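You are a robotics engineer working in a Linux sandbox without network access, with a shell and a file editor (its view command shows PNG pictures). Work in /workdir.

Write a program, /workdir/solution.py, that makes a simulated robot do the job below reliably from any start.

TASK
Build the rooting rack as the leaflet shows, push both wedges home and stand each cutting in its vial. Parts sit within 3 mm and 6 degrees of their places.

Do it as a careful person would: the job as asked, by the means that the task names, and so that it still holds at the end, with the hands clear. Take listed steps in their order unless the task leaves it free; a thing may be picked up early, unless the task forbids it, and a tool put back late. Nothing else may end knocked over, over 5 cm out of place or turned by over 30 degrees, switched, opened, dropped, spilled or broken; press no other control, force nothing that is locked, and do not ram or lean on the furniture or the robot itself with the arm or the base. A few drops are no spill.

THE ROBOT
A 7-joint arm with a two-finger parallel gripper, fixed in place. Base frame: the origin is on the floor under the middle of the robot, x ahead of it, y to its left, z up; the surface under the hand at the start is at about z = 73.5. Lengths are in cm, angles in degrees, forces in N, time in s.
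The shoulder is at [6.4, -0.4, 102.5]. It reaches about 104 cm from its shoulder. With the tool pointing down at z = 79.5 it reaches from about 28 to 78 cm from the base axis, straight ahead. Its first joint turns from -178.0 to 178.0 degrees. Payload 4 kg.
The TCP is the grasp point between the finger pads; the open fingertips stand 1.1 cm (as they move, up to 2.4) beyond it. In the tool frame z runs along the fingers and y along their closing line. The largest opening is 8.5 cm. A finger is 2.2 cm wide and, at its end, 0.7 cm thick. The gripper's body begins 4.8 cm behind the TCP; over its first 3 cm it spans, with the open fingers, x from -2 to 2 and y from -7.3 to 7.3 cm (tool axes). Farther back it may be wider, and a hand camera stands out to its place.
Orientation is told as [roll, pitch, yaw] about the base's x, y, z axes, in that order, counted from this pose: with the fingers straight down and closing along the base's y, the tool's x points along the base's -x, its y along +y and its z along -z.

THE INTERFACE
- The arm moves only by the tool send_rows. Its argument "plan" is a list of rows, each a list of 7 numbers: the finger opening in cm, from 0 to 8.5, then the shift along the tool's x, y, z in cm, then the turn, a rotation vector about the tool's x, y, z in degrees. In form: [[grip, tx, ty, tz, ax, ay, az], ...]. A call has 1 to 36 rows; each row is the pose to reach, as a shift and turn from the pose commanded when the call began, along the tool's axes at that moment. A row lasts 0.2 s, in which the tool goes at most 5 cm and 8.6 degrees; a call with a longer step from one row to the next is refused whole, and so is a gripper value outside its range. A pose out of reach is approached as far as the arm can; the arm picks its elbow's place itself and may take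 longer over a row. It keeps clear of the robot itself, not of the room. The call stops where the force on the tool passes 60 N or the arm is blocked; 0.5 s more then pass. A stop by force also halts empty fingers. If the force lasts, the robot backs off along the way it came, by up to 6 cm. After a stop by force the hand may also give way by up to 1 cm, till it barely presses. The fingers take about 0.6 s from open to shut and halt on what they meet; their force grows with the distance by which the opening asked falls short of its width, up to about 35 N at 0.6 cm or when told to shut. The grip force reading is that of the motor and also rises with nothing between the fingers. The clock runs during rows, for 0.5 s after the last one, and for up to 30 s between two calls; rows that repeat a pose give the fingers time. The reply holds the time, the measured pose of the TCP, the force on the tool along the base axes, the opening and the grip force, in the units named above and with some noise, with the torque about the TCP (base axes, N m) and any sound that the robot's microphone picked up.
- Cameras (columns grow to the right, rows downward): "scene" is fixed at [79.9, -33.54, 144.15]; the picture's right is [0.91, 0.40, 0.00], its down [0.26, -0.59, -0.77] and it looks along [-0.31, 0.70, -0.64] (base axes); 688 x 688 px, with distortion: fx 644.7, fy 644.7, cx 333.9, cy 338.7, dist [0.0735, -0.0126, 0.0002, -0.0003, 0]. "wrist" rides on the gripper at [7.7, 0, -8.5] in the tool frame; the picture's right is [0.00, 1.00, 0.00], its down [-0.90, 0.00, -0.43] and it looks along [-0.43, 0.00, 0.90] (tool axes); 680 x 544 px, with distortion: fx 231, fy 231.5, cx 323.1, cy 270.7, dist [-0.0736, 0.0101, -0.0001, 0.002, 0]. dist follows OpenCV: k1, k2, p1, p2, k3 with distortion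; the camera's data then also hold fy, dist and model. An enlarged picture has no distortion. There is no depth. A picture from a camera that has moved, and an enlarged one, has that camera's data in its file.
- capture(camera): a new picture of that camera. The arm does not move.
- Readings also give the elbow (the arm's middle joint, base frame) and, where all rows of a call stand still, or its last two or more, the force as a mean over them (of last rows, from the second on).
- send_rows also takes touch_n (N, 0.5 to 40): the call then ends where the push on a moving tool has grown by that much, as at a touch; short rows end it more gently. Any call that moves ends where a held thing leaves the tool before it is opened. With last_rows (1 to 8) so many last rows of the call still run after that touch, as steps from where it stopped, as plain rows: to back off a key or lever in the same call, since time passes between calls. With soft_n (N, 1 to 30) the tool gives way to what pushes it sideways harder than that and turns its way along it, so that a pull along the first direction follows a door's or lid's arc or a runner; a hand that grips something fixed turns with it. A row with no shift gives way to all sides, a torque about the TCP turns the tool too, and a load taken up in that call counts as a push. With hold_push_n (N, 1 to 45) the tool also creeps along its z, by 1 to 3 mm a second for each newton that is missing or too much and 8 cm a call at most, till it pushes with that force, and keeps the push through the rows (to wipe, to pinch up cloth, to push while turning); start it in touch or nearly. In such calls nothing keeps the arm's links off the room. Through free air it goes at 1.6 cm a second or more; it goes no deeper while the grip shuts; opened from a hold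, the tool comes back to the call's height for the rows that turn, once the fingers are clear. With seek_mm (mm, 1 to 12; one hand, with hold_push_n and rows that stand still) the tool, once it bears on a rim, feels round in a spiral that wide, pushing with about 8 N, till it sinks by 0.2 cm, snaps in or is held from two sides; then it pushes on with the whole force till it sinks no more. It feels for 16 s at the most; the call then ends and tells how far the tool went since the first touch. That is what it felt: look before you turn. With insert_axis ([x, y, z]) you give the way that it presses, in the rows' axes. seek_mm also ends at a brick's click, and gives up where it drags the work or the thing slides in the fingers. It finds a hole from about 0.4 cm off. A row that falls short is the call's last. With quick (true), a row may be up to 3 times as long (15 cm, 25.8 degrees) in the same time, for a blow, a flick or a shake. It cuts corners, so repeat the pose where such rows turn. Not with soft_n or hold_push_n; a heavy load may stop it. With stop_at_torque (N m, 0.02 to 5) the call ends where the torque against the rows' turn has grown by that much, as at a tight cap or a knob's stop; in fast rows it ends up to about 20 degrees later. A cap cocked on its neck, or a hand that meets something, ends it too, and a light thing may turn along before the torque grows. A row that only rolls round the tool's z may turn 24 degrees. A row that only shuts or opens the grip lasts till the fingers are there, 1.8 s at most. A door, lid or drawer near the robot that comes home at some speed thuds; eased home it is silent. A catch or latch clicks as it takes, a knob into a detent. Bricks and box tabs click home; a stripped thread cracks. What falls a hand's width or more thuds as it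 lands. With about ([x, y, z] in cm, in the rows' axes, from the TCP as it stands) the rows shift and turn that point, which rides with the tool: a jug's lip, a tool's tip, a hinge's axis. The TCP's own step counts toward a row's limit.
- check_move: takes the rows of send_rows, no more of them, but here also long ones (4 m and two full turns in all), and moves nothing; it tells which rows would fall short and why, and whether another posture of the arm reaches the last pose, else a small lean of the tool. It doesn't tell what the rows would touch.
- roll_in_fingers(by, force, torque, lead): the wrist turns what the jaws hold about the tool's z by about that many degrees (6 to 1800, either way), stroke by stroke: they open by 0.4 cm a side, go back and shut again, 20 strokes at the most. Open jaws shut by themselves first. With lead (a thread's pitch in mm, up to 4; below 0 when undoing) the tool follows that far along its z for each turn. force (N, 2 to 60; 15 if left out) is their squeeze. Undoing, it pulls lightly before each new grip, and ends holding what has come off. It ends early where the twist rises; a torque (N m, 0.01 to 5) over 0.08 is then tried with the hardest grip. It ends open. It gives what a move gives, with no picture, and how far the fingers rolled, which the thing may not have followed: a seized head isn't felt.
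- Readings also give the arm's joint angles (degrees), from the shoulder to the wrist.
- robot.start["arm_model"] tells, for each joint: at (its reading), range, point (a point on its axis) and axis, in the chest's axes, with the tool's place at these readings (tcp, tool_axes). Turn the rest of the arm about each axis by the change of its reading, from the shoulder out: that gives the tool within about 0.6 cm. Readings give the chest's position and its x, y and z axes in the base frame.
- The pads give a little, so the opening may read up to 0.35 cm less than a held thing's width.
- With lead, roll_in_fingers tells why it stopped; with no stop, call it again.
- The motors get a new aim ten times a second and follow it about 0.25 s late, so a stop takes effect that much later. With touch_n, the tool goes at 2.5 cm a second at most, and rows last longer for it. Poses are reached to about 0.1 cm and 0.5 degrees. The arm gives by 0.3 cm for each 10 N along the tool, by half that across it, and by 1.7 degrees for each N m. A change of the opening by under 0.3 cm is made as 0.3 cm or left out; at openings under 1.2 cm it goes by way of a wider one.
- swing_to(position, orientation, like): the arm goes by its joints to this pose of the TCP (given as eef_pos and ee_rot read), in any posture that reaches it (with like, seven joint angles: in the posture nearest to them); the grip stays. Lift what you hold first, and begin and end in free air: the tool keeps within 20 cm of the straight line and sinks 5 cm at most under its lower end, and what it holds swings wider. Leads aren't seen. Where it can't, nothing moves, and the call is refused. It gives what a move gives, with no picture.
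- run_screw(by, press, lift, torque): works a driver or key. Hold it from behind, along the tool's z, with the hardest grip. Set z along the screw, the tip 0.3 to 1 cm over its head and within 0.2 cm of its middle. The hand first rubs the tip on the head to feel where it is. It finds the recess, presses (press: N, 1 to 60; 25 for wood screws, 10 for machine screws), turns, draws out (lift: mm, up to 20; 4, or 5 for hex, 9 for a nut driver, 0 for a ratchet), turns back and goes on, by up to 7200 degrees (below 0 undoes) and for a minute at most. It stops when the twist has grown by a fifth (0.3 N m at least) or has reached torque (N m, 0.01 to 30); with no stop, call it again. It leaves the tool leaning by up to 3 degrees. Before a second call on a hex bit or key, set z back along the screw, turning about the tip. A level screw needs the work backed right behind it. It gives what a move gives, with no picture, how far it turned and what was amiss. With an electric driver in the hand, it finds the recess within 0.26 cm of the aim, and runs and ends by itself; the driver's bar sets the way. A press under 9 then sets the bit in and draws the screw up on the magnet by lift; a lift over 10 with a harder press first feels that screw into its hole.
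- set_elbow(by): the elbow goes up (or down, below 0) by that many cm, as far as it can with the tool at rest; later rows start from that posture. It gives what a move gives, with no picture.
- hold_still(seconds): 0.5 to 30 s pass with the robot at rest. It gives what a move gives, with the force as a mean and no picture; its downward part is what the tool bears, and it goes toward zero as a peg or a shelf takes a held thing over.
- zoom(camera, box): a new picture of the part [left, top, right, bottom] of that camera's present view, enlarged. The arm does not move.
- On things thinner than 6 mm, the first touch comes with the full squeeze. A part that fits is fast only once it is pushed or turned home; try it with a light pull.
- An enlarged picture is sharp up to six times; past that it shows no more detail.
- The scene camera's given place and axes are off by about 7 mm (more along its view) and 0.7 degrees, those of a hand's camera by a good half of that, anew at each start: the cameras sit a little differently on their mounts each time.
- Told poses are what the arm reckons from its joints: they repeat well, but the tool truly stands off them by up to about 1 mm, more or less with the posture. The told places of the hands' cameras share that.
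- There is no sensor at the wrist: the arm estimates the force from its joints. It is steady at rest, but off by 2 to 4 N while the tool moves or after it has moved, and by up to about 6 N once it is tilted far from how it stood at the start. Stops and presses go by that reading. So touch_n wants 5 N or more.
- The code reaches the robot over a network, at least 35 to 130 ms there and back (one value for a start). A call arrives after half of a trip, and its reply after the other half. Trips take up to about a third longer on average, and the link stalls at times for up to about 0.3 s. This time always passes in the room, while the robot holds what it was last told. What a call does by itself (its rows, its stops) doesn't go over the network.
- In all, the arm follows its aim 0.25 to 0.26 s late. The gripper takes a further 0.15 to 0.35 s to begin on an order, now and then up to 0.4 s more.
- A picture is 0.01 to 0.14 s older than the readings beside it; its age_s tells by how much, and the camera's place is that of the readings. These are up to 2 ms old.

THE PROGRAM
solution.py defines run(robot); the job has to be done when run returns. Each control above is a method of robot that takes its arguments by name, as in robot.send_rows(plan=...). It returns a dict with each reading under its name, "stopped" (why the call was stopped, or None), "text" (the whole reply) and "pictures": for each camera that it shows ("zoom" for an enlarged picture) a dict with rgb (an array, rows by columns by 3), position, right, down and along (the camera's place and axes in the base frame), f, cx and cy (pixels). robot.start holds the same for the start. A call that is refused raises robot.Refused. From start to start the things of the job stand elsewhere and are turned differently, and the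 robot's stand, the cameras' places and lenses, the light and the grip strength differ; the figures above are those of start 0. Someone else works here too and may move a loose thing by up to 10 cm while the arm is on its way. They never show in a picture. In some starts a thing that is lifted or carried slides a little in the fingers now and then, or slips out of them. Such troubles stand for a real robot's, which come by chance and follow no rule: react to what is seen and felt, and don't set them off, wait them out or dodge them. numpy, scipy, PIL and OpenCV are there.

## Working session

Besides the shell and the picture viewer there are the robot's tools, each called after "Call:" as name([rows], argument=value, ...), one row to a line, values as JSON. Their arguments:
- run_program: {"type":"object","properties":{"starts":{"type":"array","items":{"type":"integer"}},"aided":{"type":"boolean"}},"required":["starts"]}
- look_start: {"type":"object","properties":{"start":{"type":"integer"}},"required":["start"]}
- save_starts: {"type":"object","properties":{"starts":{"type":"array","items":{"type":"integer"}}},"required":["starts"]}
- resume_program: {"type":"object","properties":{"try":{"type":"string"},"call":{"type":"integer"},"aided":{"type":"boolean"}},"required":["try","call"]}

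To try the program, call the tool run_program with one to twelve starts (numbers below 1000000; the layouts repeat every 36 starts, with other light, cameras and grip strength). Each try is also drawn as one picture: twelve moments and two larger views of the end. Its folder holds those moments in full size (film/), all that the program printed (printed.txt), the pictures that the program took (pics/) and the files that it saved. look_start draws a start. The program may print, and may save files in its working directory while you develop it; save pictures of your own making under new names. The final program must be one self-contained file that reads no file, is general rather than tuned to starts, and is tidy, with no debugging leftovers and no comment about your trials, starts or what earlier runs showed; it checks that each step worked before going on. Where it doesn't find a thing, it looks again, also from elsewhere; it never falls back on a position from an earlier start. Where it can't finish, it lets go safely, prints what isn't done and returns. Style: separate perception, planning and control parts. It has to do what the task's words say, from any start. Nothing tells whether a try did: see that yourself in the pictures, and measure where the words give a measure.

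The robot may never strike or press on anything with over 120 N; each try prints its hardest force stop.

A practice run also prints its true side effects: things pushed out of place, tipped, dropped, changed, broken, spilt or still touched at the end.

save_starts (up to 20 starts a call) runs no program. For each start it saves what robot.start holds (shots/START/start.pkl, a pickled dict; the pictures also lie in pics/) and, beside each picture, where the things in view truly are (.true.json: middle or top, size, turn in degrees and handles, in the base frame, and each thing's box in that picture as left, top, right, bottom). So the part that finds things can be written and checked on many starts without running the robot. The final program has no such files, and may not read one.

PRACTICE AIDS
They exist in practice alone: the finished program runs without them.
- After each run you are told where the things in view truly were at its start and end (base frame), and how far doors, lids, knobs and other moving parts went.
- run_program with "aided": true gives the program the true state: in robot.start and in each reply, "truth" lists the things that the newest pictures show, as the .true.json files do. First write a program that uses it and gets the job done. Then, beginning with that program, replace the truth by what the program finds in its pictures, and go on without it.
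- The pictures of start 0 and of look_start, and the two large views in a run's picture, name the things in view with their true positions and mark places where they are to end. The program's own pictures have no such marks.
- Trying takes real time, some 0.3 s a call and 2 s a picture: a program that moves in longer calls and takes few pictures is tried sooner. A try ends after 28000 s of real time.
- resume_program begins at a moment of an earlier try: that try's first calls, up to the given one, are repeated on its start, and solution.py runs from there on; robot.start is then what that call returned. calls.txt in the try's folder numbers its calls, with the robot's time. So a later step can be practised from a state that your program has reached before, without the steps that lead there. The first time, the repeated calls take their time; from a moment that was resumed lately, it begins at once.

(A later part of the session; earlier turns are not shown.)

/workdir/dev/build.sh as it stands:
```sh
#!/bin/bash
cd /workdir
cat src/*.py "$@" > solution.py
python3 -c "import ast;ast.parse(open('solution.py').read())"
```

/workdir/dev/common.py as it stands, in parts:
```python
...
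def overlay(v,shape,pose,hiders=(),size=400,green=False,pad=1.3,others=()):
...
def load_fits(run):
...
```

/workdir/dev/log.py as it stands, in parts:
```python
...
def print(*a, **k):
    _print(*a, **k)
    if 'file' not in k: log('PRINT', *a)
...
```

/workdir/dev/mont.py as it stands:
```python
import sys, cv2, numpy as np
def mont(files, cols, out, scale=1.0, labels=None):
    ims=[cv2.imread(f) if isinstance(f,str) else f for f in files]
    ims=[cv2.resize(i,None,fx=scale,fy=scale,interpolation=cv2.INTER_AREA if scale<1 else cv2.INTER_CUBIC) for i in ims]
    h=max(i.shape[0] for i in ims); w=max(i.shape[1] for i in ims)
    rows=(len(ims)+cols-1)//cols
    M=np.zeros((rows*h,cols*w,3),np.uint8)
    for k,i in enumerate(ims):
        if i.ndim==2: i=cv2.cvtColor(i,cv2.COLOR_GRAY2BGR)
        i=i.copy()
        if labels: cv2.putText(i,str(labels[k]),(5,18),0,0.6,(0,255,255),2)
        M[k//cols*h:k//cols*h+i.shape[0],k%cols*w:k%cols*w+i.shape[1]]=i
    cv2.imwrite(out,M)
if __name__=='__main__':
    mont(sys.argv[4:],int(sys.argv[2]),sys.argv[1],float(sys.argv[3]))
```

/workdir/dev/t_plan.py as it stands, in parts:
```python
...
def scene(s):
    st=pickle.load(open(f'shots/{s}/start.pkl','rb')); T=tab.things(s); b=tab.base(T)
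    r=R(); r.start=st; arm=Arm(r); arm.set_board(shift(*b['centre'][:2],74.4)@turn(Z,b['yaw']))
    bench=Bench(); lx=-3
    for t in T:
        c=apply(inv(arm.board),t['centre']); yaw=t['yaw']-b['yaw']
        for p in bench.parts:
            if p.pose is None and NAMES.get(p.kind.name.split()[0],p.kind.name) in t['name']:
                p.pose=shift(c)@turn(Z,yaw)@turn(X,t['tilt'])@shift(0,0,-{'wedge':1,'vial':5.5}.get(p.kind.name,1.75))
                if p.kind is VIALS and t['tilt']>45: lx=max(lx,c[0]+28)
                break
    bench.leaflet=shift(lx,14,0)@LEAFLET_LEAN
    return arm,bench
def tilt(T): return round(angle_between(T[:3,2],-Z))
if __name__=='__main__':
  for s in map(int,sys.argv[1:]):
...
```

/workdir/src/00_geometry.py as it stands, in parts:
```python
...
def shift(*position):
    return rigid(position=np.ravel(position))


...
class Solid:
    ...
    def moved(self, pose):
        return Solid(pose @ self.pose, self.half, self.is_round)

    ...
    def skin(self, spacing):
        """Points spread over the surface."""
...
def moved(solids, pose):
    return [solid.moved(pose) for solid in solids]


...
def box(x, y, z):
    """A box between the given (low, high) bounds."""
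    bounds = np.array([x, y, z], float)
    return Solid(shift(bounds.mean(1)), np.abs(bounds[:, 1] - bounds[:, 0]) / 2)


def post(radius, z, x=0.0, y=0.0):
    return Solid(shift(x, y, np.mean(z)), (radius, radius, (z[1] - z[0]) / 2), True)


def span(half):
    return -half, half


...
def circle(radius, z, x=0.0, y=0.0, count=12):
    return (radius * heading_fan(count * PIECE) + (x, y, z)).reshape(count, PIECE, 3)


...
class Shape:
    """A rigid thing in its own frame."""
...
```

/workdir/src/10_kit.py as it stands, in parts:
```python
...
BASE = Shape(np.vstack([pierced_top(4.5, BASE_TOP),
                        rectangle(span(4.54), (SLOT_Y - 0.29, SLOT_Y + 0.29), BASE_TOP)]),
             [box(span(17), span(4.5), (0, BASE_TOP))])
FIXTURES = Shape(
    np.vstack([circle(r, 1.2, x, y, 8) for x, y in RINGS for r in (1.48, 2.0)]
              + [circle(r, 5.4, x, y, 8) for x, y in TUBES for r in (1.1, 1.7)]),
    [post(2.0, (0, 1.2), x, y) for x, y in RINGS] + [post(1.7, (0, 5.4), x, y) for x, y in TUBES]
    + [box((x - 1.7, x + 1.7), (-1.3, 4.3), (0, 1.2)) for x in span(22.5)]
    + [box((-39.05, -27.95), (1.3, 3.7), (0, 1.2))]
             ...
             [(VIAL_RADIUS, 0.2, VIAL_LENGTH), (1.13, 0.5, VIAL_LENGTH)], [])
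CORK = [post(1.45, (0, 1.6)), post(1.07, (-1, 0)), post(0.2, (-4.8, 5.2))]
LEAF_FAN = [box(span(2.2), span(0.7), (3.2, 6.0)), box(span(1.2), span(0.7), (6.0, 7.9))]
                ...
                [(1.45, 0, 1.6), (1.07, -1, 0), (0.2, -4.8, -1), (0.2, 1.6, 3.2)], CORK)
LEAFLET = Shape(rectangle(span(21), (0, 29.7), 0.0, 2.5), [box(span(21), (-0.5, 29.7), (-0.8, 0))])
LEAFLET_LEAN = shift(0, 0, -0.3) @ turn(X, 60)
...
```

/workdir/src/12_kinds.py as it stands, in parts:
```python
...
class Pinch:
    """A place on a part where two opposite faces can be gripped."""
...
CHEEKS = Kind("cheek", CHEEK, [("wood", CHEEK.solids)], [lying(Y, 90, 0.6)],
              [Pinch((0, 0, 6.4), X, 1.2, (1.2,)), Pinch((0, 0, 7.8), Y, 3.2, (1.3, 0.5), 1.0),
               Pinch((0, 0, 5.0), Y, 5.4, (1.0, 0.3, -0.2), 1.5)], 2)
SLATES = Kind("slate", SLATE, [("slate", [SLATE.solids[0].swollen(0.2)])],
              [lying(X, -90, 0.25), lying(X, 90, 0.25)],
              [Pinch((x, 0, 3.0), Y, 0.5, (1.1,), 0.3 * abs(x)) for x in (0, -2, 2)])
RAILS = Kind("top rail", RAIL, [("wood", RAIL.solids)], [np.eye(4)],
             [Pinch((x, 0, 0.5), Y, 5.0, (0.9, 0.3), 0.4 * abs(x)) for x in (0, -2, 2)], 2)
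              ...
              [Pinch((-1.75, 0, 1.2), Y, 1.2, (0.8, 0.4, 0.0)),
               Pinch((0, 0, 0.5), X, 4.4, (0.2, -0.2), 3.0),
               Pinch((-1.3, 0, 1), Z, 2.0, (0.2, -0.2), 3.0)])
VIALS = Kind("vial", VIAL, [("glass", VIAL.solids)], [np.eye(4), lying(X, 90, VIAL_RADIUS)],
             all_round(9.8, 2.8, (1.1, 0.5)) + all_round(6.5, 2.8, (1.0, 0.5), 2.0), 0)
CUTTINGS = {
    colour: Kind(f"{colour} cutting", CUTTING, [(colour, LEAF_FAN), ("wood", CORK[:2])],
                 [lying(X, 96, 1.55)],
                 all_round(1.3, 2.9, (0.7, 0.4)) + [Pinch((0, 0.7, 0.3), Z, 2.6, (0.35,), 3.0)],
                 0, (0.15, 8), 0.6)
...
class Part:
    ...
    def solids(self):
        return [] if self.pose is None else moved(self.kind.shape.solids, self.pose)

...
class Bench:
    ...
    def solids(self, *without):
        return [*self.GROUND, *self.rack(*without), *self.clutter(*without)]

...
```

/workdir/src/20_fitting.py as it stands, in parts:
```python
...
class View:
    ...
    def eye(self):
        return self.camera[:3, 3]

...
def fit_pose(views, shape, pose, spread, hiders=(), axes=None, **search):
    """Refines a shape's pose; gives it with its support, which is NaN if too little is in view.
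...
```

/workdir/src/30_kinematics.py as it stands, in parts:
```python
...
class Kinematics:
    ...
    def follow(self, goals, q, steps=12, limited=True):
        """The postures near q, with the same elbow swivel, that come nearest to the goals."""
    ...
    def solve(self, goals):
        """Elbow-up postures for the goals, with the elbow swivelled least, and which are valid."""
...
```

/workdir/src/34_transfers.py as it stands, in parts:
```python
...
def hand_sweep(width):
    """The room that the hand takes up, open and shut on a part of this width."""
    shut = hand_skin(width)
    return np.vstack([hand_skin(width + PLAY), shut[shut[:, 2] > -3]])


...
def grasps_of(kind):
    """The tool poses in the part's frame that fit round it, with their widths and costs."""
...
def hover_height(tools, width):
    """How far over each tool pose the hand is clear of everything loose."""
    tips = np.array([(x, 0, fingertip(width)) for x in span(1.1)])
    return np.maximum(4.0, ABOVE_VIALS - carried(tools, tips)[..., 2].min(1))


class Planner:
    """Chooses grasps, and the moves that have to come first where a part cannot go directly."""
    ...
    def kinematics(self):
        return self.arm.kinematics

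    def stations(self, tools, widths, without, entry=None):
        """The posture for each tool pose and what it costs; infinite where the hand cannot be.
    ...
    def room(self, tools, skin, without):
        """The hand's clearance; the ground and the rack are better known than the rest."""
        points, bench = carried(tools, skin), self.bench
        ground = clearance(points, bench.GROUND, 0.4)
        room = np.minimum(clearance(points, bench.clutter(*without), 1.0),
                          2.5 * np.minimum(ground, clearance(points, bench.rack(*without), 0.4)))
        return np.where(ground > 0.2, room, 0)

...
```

View /workdir/view/a.png

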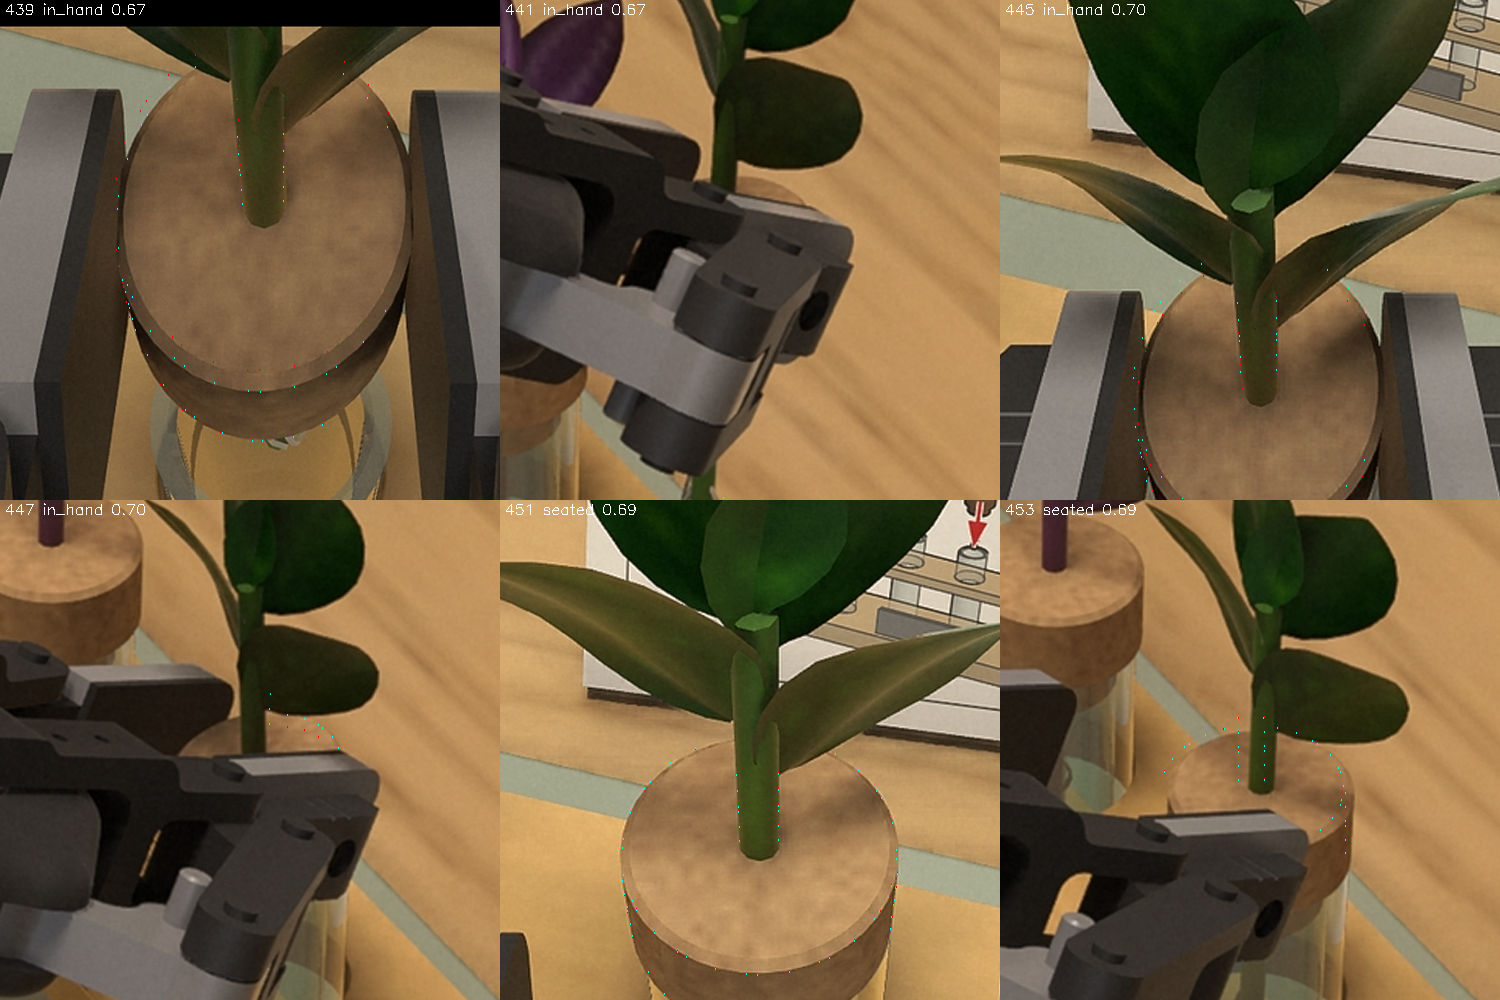

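```bash
cd /workdir; cat > dev/t_cork.py <<'E'
from common import *
F=load_fits('021_start19')
sel=[f for f in F if f['name']=='CUTTING' and f['who'] in('confirm','seated')]
seen=set(); items=[]
for f in sel:
    if tuple(f['calls']) in seen: continue
    seen.add(tuple(f['calls'])); v=f['get']()[1]; items.append((v,f['out'],f['hiders']))
def mk(p):
    r,zt,rt,ht,rb,zb,rp,zp,rq,zq,rs=p
    sol=[post(r,(0,zt)),post(rt,(zt,ht)),post(rp,(zp,0)),post(rq,(zq,zp)),post(rs,(-5,3))]
    return Shape(np.vstack([circle(r,zt),circle(rt,ht),circle(rb,zb),circle(rp,zp),circle(rq,zq)]),sol,[(r,0,zt),(rp,zp,0),(rs,-3,-1),(rs,1.6,2.8)])
p0=np.array([1.45,1.48,1.33,1.6,1.45,0.0,1.07,-0.88,0.95,-1.0,0.2])
def score(p,refit=False):
    sh=mk(p); tot=[]
    for k,(v,pose,h) in enumerate(items):
        po,s=fit_pose([v],sh,pose,(0.06,0.06,0.06,1,1,0),h,guesses=12,rounds=2); tot.append(s)
        if refit: items[k]=(v,po,h)
    return np.array(tot)
print(score(p0,True)); p=p0.copy()
for it in range(2):
  for i in (1,2,3,4,5,6,7,8,9,10):
    c=[p+d*np.eye(11)[i] for d in (0,-0.05,-0.025,0.025,0.05)]; sc=[np.nanmean(score(q)) for q in c]; p=c[int(np.argmax(sc))]
  print(p,score(p,True))
sh=mk(p)
ims=[overlay(v,Shape(sh.edges,sh.solids[:4],sh.rods),po,h,600,pad=1.0) for v,po,h in (items[1],items[4])]
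cv2.imwrite('view/a.png',np.hstack(ims))
E
dev/build.sh; dev/py dev/t_cork.py
```

```text
[0.55 0.61 0.59 0.5  0.52 0.58 0.59 0.59]
[ 1.45  1.43  1.38  1.6   1.43  0.    1.05 -0.88  0.9  -1.    0.2 ] [0.6  0.65 0.49 0.65 0.54 0.73 0.77 0.74]
[ 1.45  1.43  1.38  1.6   1.43  0.    1.05 -0.85  0.87 -1.    0.2 ] [0.64 0.66 0.48 0.64 0.55 0.75 0.78 0.75]
```

View /workdir/view/a.png

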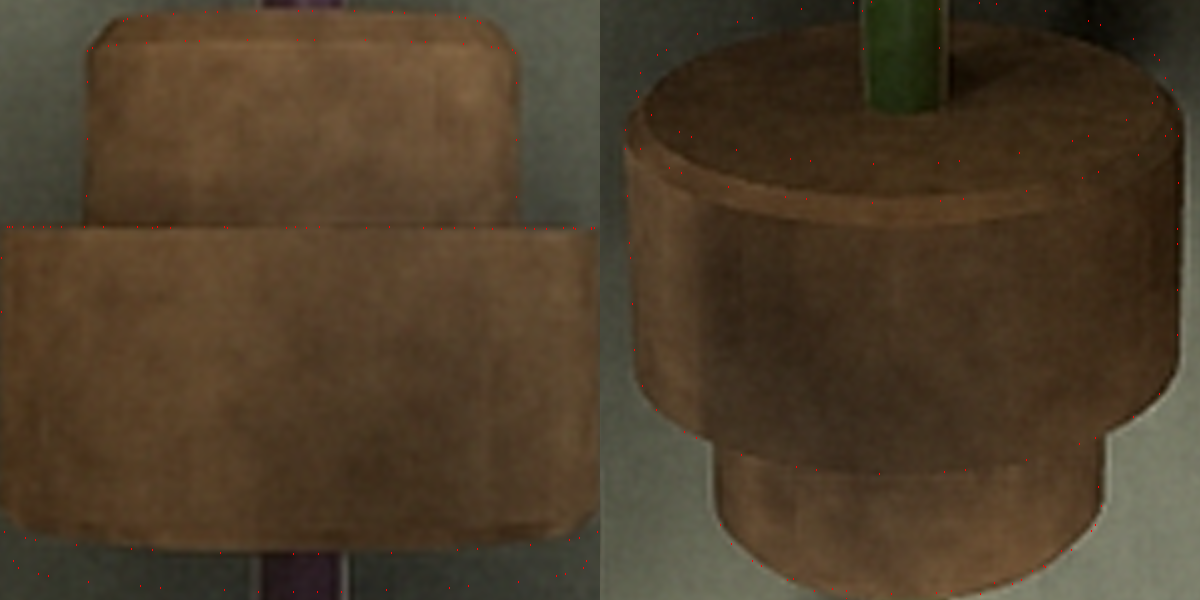

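```bash
cd /workdir; python3 - <<'E'
s=open('dev/t_cork.py').read()
a=s.index('print(score(p0,True))'); b=s.index('sh=mk(p)\nims')
s=s[:a]+'''best=(0,None)
for ht in (1.35,1.4,1.45,1.5):
  for ch in (0.1,0.15):
    p=np.array([1.45,ht-ch,1.45-ch,ht,1.45,0,1.05,-0.85,0.9,-1,0.2]); sc=score(p); print(ht,ch,sc,sc.mean().round(3))
    if sc.mean()>best[0]: best=sc.mean(),p
p=best[1]; score(p,True)
'''+s[b:]
s=s.replace("(0.06,0.06,0.06,1,1,0),h,guesses=12,rounds=2","(0.15,0.15,0.15,2,2,0),h,guesses=60,rounds=3").replace("600,pad=1.0","400,pad=1.1")
open('dev/t_cork.py','w').write(s)
E
dev/py dev/t_cork.py
```

```text
1.35 0.1 [0.62 0.66 0.67 0.69 0.68 0.8  0.8  0.77] 0.712
1.35 0.15 [0.63 0.66 0.56 0.61 0.59 0.7  0.6  0.61] 0.62
1.4 0.1 [0.74 0.75 0.82 0.82 0.75 0.87 0.82 0.82] 0.798
1.4 0.15 [0.68 0.73 0.77 0.71 0.67 0.73 0.64 0.65] 0.698
1.45 0.1 [0.7  0.72 0.69 0.77 0.75 0.86 0.82 0.81] 0.764
1.45 0.15 [0.69 0.73 0.7  0.69 0.67 0.72 0.66 0.66] 0.69
1.5 0.1 [0.67 0.68 0.62 0.63 0.68 0.81 0.77 0.76] 0.703
1.5 0.15 [0.62 0.65 0.5  0.65 0.64 0.74 0.65 0.63] 0.636
```

View /workdir/view/a.png

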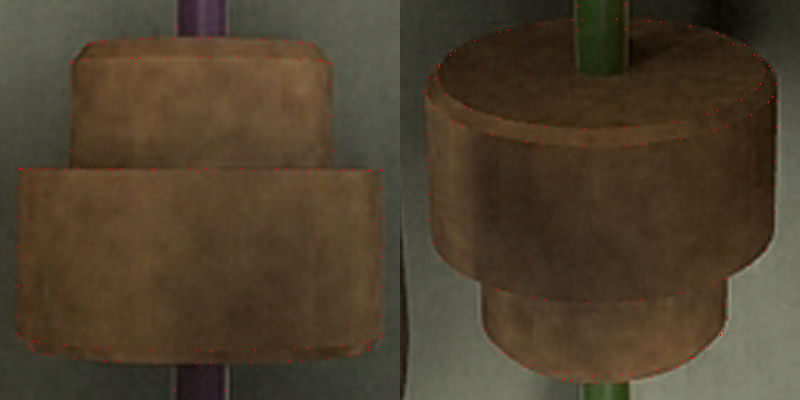

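```bash
cd /workdir; python3 - <<'E'
p='src/10_kit.py'; s=open(p).read()
a=s.index('CORK = ['); b=s.index('LEAFLET = ')
s=s[:a]+'''CORK = [post(1.45, (0, 1.3)), post(1.35, (1.2, 1.4)), post(1.05, (-0.9, 0))]
STEM = post(0.2, (-5, 5.2))
LEAF_FAN = [box(span(2.2), span(0.7), (3.2, 6.0)), box(span(1.2), span(0.7), (6.0, 7.9))]
CUTTING = Shape(
    np.vstack([circle(r, z) for r, z in ((1.35, 1.4), (1.45, 1.3), (1.45, 0), (0.93, -1))]),
    [*CORK, STEM, *LEAF_FAN],
    [(1.45, 0, 1.3), (1.05, -0.88, 0), (0.2, -4.8, -1), (0.2, 1.4, 3.0)], [*CORK, STEM])
'''+s[b:]
open(p,'w').write(s)
p='src/12_kinds.py'; s=open(p).read()
s=s.replace('("wood", CORK[:2])','("wood", CORK)').replace("Pinch((0, 0.7, 0.3), Z, 2.6, (0.35,), 3.0)","Pinch((0, 0.7, 0.2), Z, 2.4, (0.35,), 3.0)")
open(p,'w').write(s)
E
dev/build.sh; cat > dev/t_top.py <<'E'
from t_plan import *
def top(bench,c,half=14,size=420,label=''):
    im=np.full((size,size,3),255,np.uint8); k=size/2/half
    def dr(sol,col):
        for s in sol:
            p=s.skin(0.3); uv=np.c_[(p[:,0]-c[0])*k+size/2,size/2-(p[:,1]-c[1])*k]
            cv2.polylines(im,[cv2.convexHull(np.int32(uv))],True,col,1)
    dr([bench.GROUND[0]],(200,200,200)); dr(FIXTURES.solids+moved(BASE.solids,bench.base),(0,0,0))
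    for p in bench.parts: dr(p.solids,{'purple':(200,0,200),'green':(0,150,0),'red':(0,0,255),'yellow':(0,190,220),'wedge':(0,60,120),'vial':(255,120,0)}.get(p.kind.name.split()[0],(120,120,120)))
    cv2.putText(im,label,(4,14),0,0.5,(0,0,0)); return im
if __name__=='__main__':
    ims=[]
    for a in sys.argv[1:]:
        s,n=a.split(':'); arm,bench=scene(int(s))
        for p in bench.parts:
            if p.kind.name.startswith(n): ims.append(top(bench,p.pose[:3,3],label=f'{a} {p.pose[:3,3].round(1)} sh{arm.kinematics.shoulder[:2].round()}'))
    while len(ims)%4: ims.append(0*ims[0])
    cv2.imwrite('view/a.png',np.vstack([np.hstack(ims[i:i+4]) for i in range(0,len(ims),4)]))
E
dev/py dev/t_top.py 1:purple 6:red 11:red 12:green 18:red 20:purple 25:purple 19:red 6:wedge 9:wedge 12:wedge 21:wedge
```

```text
(no output)
```

View /workdir/view/a.png

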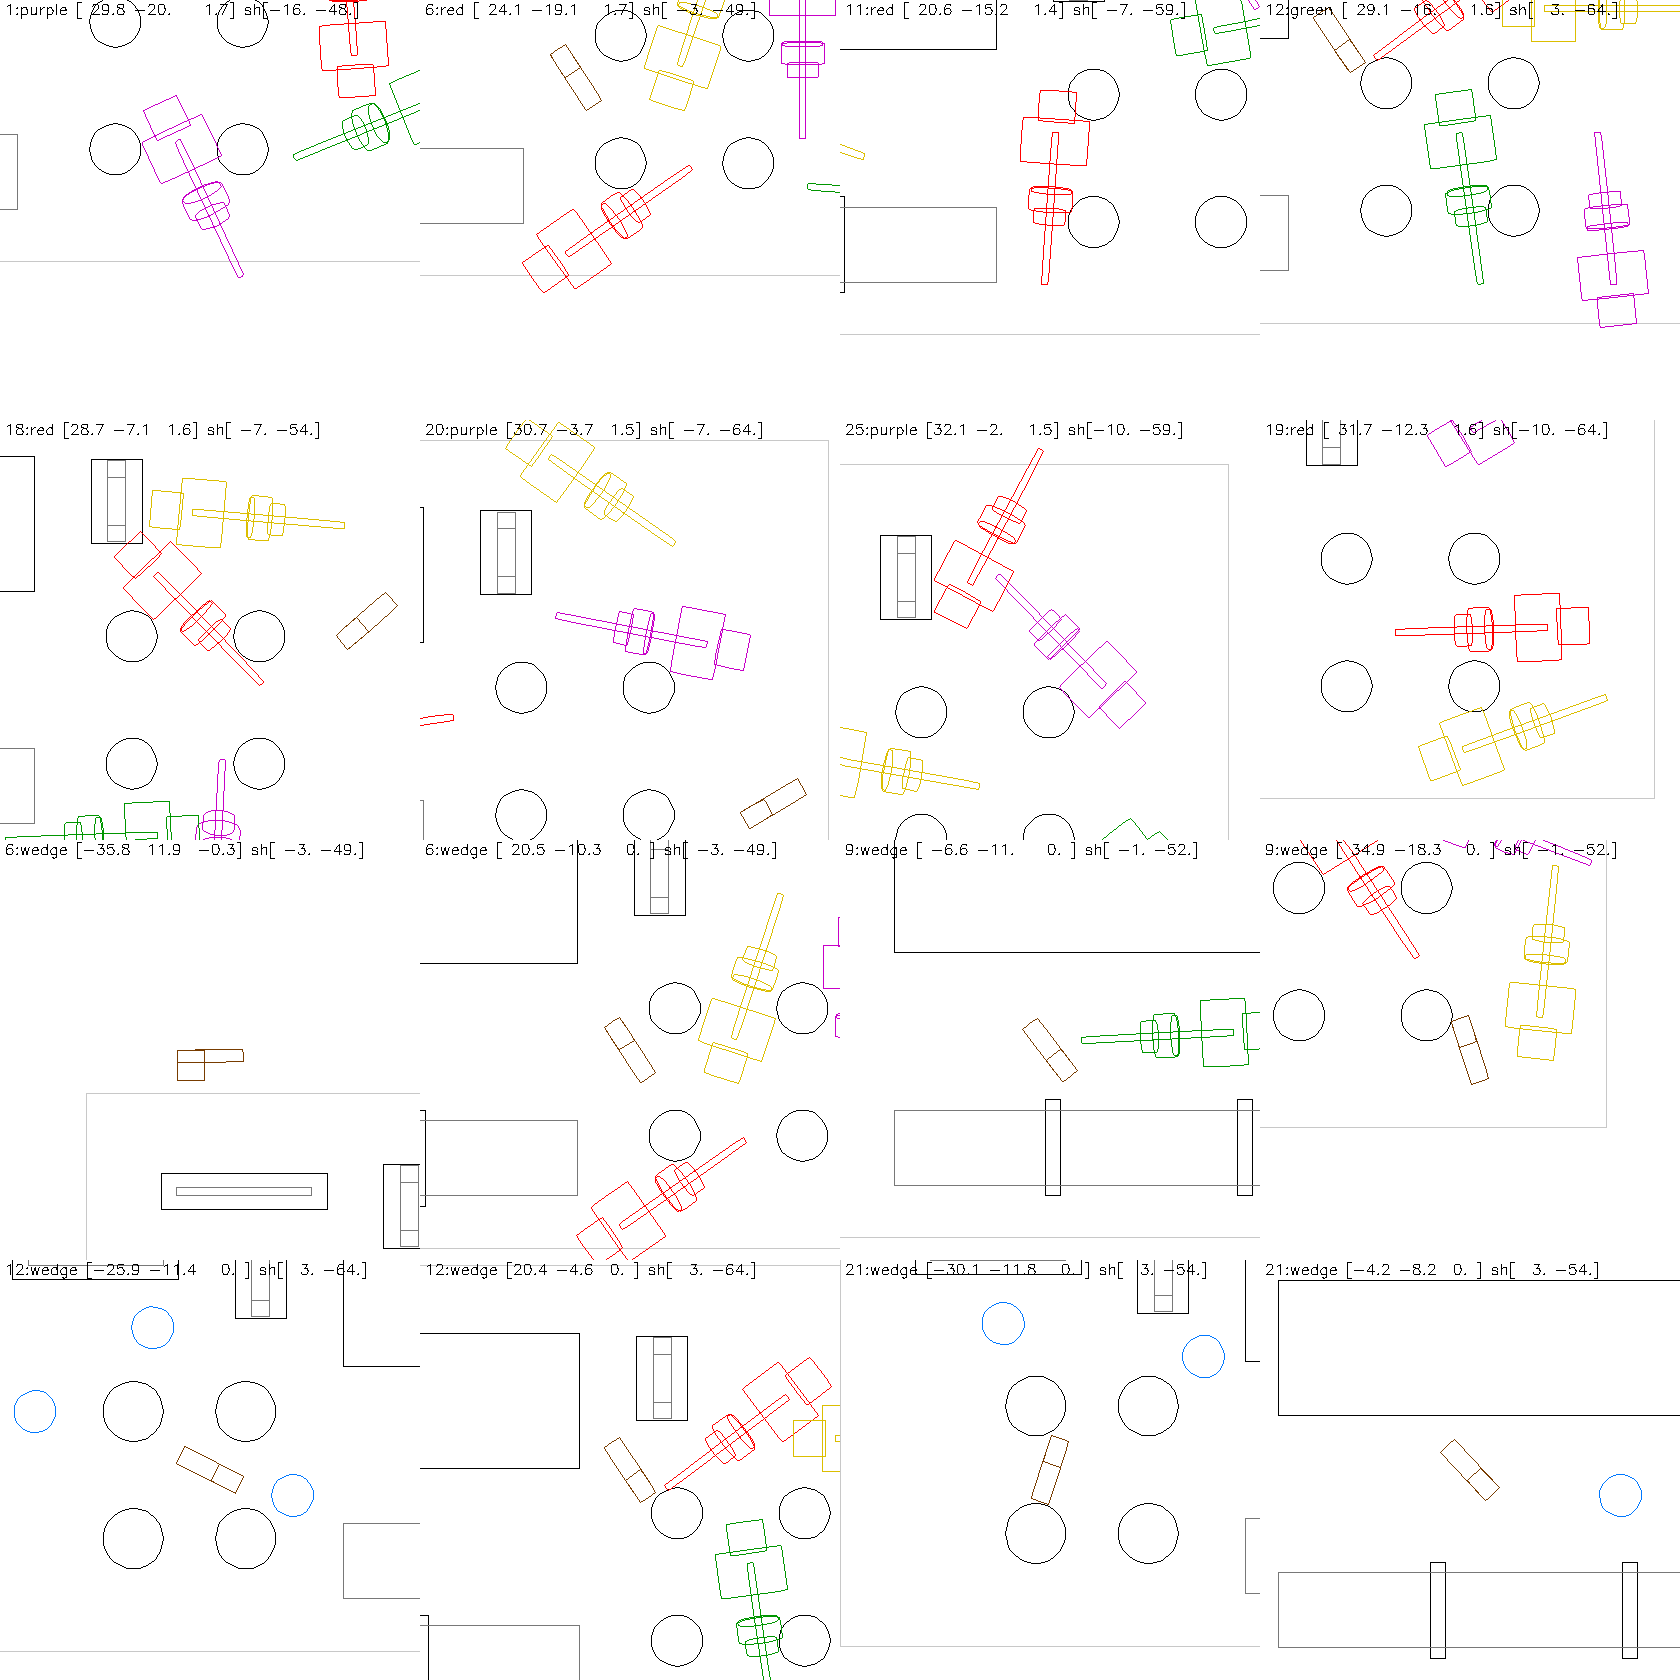

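```bash
cd /workdir; cat > dev/t_dbg.py <<'E'
from t_plan import *
for a in sys.argv[1:]:
    s,n=a.split(':'); arm,bench=scene(int(s)); P=Planner(arm,bench)
    for p in bench.parts:
        if p.kind in (CHEEKS,SLATES,RAILS,VIALS) : p.pose=shift(0,0,-30)
    for p in bench.parts:
        if p.kind.name.startswith(n):
            g,w,c=grasps_of(p.kind)
            q,cost=P.stations(p.pose@g,w,[p])
            for wi in set(w):
                m=w==wi; T=p.pose@g[m]; ok=T[:,2,2]<-0.2
                print(a,wi,m.sum(),'feasible',np.isfinite(cost[m]).sum(),'best room',P.room(T[ok],hand_sweep(wi),[p]).max().round(2) if ok.any() else None)
E
dev/py dev/t_dbg.py 19:red 12:green 20:purple
```

```text
19:red 2.9 1234 feasible 0 best room 0.0
19:red 2.4 10 feasible 4 best room 0.82
12:green 2.9 1234 feasible 0 best room 0.0
12:green 2.4 10 feasible 0 best room 0.09
20:purple 2.9 1234 feasible 0 best room 0.0
20:purple 2.4 10 feasible 0 best room 0.7
```

```bash
cd /workdir; python3 - <<'E'
p='src/12_kinds.py'; s=open(p).read()
s=s.replace("Pinch((0, 0.7, 0.2), Z, 2.4, (0.35,), 3.0)","Pinch((0, 0, 0.2), Z, 2.4, (-0.35,), 3.0)")
s=s.replace('''               Pinch((0, 0, 0.5), X, 4.4, (0.2, -0.2), 3.0),
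''','''               *(Pinch((x, 0, 0.6), Y, 1.2, (0.3, 0.0), 2.0) for x in (-1, 0, 1, 1.8)),
               Pinch((0, 0, 0.7), X, 4.4, (0.35, 0.0), 3.0),
''')
open(p,'w').write(s)
p='dev/t_plan.py'; s=open(p).read()
s=s.replace("get(p.kind.name,1.75)","get(p.kind.name,1.55)")
open(p,'w').write(s)
E
dev/build.sh; dev/py dev/t_dbg.py 19:red 12:green 20:purple; (dev/py dev/t_plan.py 1 6 9 11 12 > /tmp/a.txt &  dev/py dev/t_plan.py 18 19 20 21 25 > /tmp/b.txt; wait); cat /tmp/a.txt /tmp/b.txt
```

```text
19:red 2.9 1234 feasible 0 best room 0.0
19:red 2.4 12 feasible 4 best room 0.75
12:green 2.9 1234 feasible 0 best room 0.0
12:green 2.4 12 feasible 0 best room 0.17
20:purple 2.9 1234 feasible 0 best room 0.0
20:purple 2.4 12 feasible 0 best room 0.81
1 ch0/0:0.1 ch0/0:0.1 sl30/30:1.7 ra20/20:2.9 we20/20:6.4 [wed>14,-18 0/0:4.0] we0/0:1.2 10/0:0.1 210/10:0.7 30/0:0.3 [via>5,-9 30/30:1.7] 440/50:2.9 **purple cutting FAIL** **green cutting FAIL** cu38/60:5.9 [yel>14,-15 8/6:3.4] cu16/80:4.8 19
6 ch0/0:0.0 ch0/0:0.1 sl0/0:0.8 ra20/20:1.1 **left wedge FAIL** **right wedge FAIL** 10/0:0.1 20/0:0.1 30/0:0.1 40/0:0.1 [pur>40,-7 10/12:3.2] cu16/80:5.0 cu28/80:6.1 **red cutting FAIL** [yel>40,-13 8/6:4.8] cu16/80:4.5 21
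9 ch0/0:0.0 ch0/0:0.1 sl0/0:0.2 ra0/0:0.4 [gre>11,-12 2/4:0.1] we10/10:5.4 [wed>-14,-14 0/0:4.4] we0/0:1.4 10/0:0.1 20/0:0.1 330/60:2.9 40/0:0.3 cu20/80:6.3 cu36/60:4.6 [red>15,-16 8/6:5.4] cu16/80:4.7 cu18/80:4.8 14
11 ch0/0:0.0 ch0/0:0.1 sl20/20:0.7 ra0/0:0.2 we0/0:1.4 [wed>14,-18 0/0:3.4] we0/0:1.2 10/0:0.1 20/0:0.2 30/0:0.2 40/0:0.3 [pur>16,-19 23/24:0.9] cu36/60:4.4 [gre>-14,-13 15/15:1.5] cu16/80:5.1 [red>17,-16 12/12:5.5] cu36/60:4.6 [yel>15,-16 2/4:0.1] cu16/80:4.6 18
12 ch10/10:0.2 ch10/10:0.1 [via>-38,-20 10/10:0.2] sl30/30:1.6 ra0/0:0.2 we10/10:5.4 [wed>12,-19 10/10:2.8] we0/0:1.0 120/20:1.6 20/0:0.1 310/10:0.4 40/0:0.3 cu33/60:4.2 **green cutting FAIL** [red>-15,-16 15/15:1.9] cu16/80:4.8 cu18/80:4.6 16
18 ch0/0:0.0 ch0/0:0.1 [via>38,-20 0/0:0.2] sl10/10:0.3 ra0/0:0.3 we0/0:1.1 we0/0:1.2 10/0:0.2 20/0:0.2 30/0:0.2 40/0:0.3 [gre>14,-15 15/15:2.3] cu34/80:5.6 cu16/80:4.8 **red cutting FAIL** cu35/60:4.4 16
19 ch0/0:0.0 ch10/10:0.2 sl10/10:0.3 ra0/0:0.2 we0/0:0.8 we0/0:2.6 110/10:0.4 20/0:0.2 30/0:0.4 410/10:0.5 cu33/60:4.2 [gre>18,-19 15/15:0.8] cu36/60:4.4 [red>14,-15 8/6:4.4] cu16/80:4.8 [yel>15,-14 13/12:3.3] cu16/80:4.5 14
20 ch0/0:0.1 ch10/10:0.2 sl10/10:0.5 ra0/0:0.2 we10/10:2.6 we0/0:1.3 10/0:0.1 20/0:0.2 30/0:0.2 410/10:0.4 **purple cutting FAIL** [gre>12,-19 13/12:3.2] cu16/80:4.7 cu38/60:4.4 [yel>15,-16 15/15:1.4] cu16/80:4.6 13
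21 ch0/0:0.1 ch0/0:0.0 [via>-40,-20 0/0:0.1] sl0/0:0.2 ra0/0:0.3 [via>-16,-18 0/0:0.1] we0/0:1.3 [wed>-38,-9 0/0:2.7] we0/0:0.8 10/0:0.1 20/0:0.1 30/0:0.3 [via>-21,-21 30/30:1.7] 440/50:2.9 [pur>31,-0 10/12:3.3] cu16/80:6.9 cu22/80:4.8 cu21/80:5.5 cu18/80:4.7 20
25 ch0/0:0.0 ch10/10:0.2 [via>28,-20 0/0:0.2] sl0/0:0.2 ra0/0:0.2 we0/0:0.8 we0/0:0.9 10/0:0.1 20/0:0.1 30/0:0.2 40/0:0.2 **purple cutting FAIL** cu38/60:4.5 cu18/80:4.6 [yel>18,-19 8/6:3.2] cu36/60:4.4 15
```

```bash
cd /workdir; cat > dev/t_dbg.py <<'E'
from t_plan import *
for a in sys.argv[1:]:
    s,n=a.split(':'); arm,bench=scene(int(s)); P=Planner(arm,bench); K=arm.kinematics
    for p in bench.parts:
        if p.kind in (CHEEKS,SLATES,RAILS,VIALS) : p.pose=shift(0,0,-30)
    for p in bench.parts:
        if p.kind.name.startswith(n):
            g,w,c=grasps_of(p.kind); T=p.pose@g
            print(a,'pos',p.pose[:3,3],'axis',p.pose[:3,2],'dist',norm((p.pose[:3,3]-K.shoulder)[:2]).round(),'sh',K.shoulder)
            for wi in set(w):
                m=(w==wi)&(T[:,2,2]<-0.2)&(abs(T[:,2,1])<0.4)
                if not m.any(): continue
                room=P.room(T[m],hand_sweep(wi),[p]); q,v=K.solve(T[m]); ab=T[m].copy(); ab[:,2,3]+=hover_height(ab,wi); q2,r=K.follow(ab,q,6)
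                for i in np.argsort(-room)[:3]:
                    if room[i]>0: print('  ',wi,'room',room[i].round(2),'z',T[m][i][:3,2],v[i],r[i],q[i].round())
E
dev/py dev/t_dbg.py 1:purple 1:green 6:red 12:green 18:red 20:purple 25:purple
```

```text
1:purple pos [ 29.74 -19.87   1.65] axis [-0.41  0.88 -0.22] dist 54.0 sh [-16.25 -47.67  28.09]
   2.4 room 0.16 z [ 0.1  -0.2  -0.97] True True [-72.  56. -40.  82.  51.  65. 132.]
   2.4 room 0.16 z [ 0.1  -0.2  -0.97] True True [-51.  49.   0.  83.  16.  52. -24.]
1:green pos [ 40.12 -14.66   1.73] axis [ 0.89  0.36 -0.28] dist 65.0 sh [-16.25 -47.67  28.09]
   2.9 room 0.2 z [-0.18  0.2  -0.96] True True [-68.  69.   0.  40. -15.  77.   0.]
   2.9 room 0.2 z [-0.18  0.2  -0.96] True True [-56.  72.  40.  41. 128. -86.  13.]
   2.9 room 0.18 z [-0.02  0.25 -0.97] True True [-67.  60.   0.  61. -17.  56.   4.]
   2.4 room 0.9 z [-0.32  0.06 -0.95] False False [-66.  88.   0.  -5. -11. 112.  83.]
   2.4 room 0.9 z [-0.32  0.06 -0.95] False False [-66.  88.   0.  -5. -11. 112. -97.]
   2.4 room 0.72 z [-0.26 -0.1  -0.96] False False [-61.  88.   0.  -6.  -2. 114.  83.]
6:red pos [ 23.95 -19.23   1.64] axis [-0.81 -0.57 -0.16] dist 40.0 sh [ -2.81 -48.89  28.09]
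   2.9 room 0.09 z [-0.16  0.2  -0.97] True True [ -9.  37.   0. 119. -32.  29.  30.]
   2.9 room 0.09 z [-0.16  0.2  -0.97] True False [  -9.   37.    0.  119.  -32.   29. -150.]
   2.9 room 0.06 z [-0.02  0.3  -0.95] True True [ -9.  34.   0. 130. -66.  16.  64.]
   2.4 room 0.19 z [ 0.03  0.23 -0.97] True True [ -4.  32.   0. 128. -41.  14. 125.]
   2.4 room 0.19 z [ 0.03  0.23 -0.97] True True [ -4.  32.   0. 128. -41.  14. -56.]
   2.4 room 0.11 z [ 0.13  0.09 -0.99] True True [  5.  32.   0. 125.  10.  14.  65.]
12:green pos [ 29.06 -15.76   1.62] axis [-0.14  0.98 -0.14] dist 54.0 sh [  3.24 -63.71  28.1 ]
   2.4 room 0.17 z [ 0.19 -0.11 -0.98] True True [ 24.  50.   0.  81.  16.  52. -71.]
   2.4 room 0.17 z [ 0.19 -0.11 -0.98] True True [ 24.  50.   0.  81.  16.  52. 109.]
   2.4 room 0.07 z [ 0.02 -0.14 -0.99] True True [ 19.  53.   0.  73.   5.  61. -59.]
18:red pos [28.58 -6.94  1.56] axis [-0.69  0.72 -0.1 ] dist 59.0 sh [ -6.73 -53.92  28.08]
20:purple pos [30.94 -3.69  1.48] axis [ 0.98 -0.19 -0.05] dist 72.0 sh [ -6.97 -64.35  28.09]
   2.4 room 0.81 z [-0.08 -0.16 -0.98] False False [  13.   79.    0.   15.    1.   96. -159.]
   2.4 room 0.81 z [-0.08 -0.16 -0.98] False False [13. 79.  0. 15.  1. 96. 21.]
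   2.4 room 0.37 z [-0.05  0.01 -1.  ] True False [11. 76.  0. 21. -3. 85. 23.]
25:purple pos [32.23 -2.17  1.48] axis [ 0.69 -0.72 -0.05] dist 71.0 sh [-10.22 -58.94  28.09]
   2.9 room 0.22 z [ 0.58 -0.6  -0.54] False False [ -63.   88.    0.   19.   45.  102. -122.]
   2.9 room 0.12 z [ 0.51 -0.53 -0.68] False False [ -65.   86.    0.   17.   39.   98. -118.]
   2.9 room 0.12 z [ 0.51 -0.53 -0.68] False False [-65.  86.   0.  17.  39.  98.  62.]
   2.4 room 1.0 z [-0.16 -0.08 -0.98] False False [-84.  79.   0.  15.  -4.  95.  -6.]
   2.4 room 1.0 z [-0.16 -0.08 -0.98] False False [-84.  79.   0.  15.  -4.  95. 174.]
   2.4 room 0.56 z [-0.04  0.04 -1.  ] True False [-75.  74.  40.  30. 139. -83.   4.]
```

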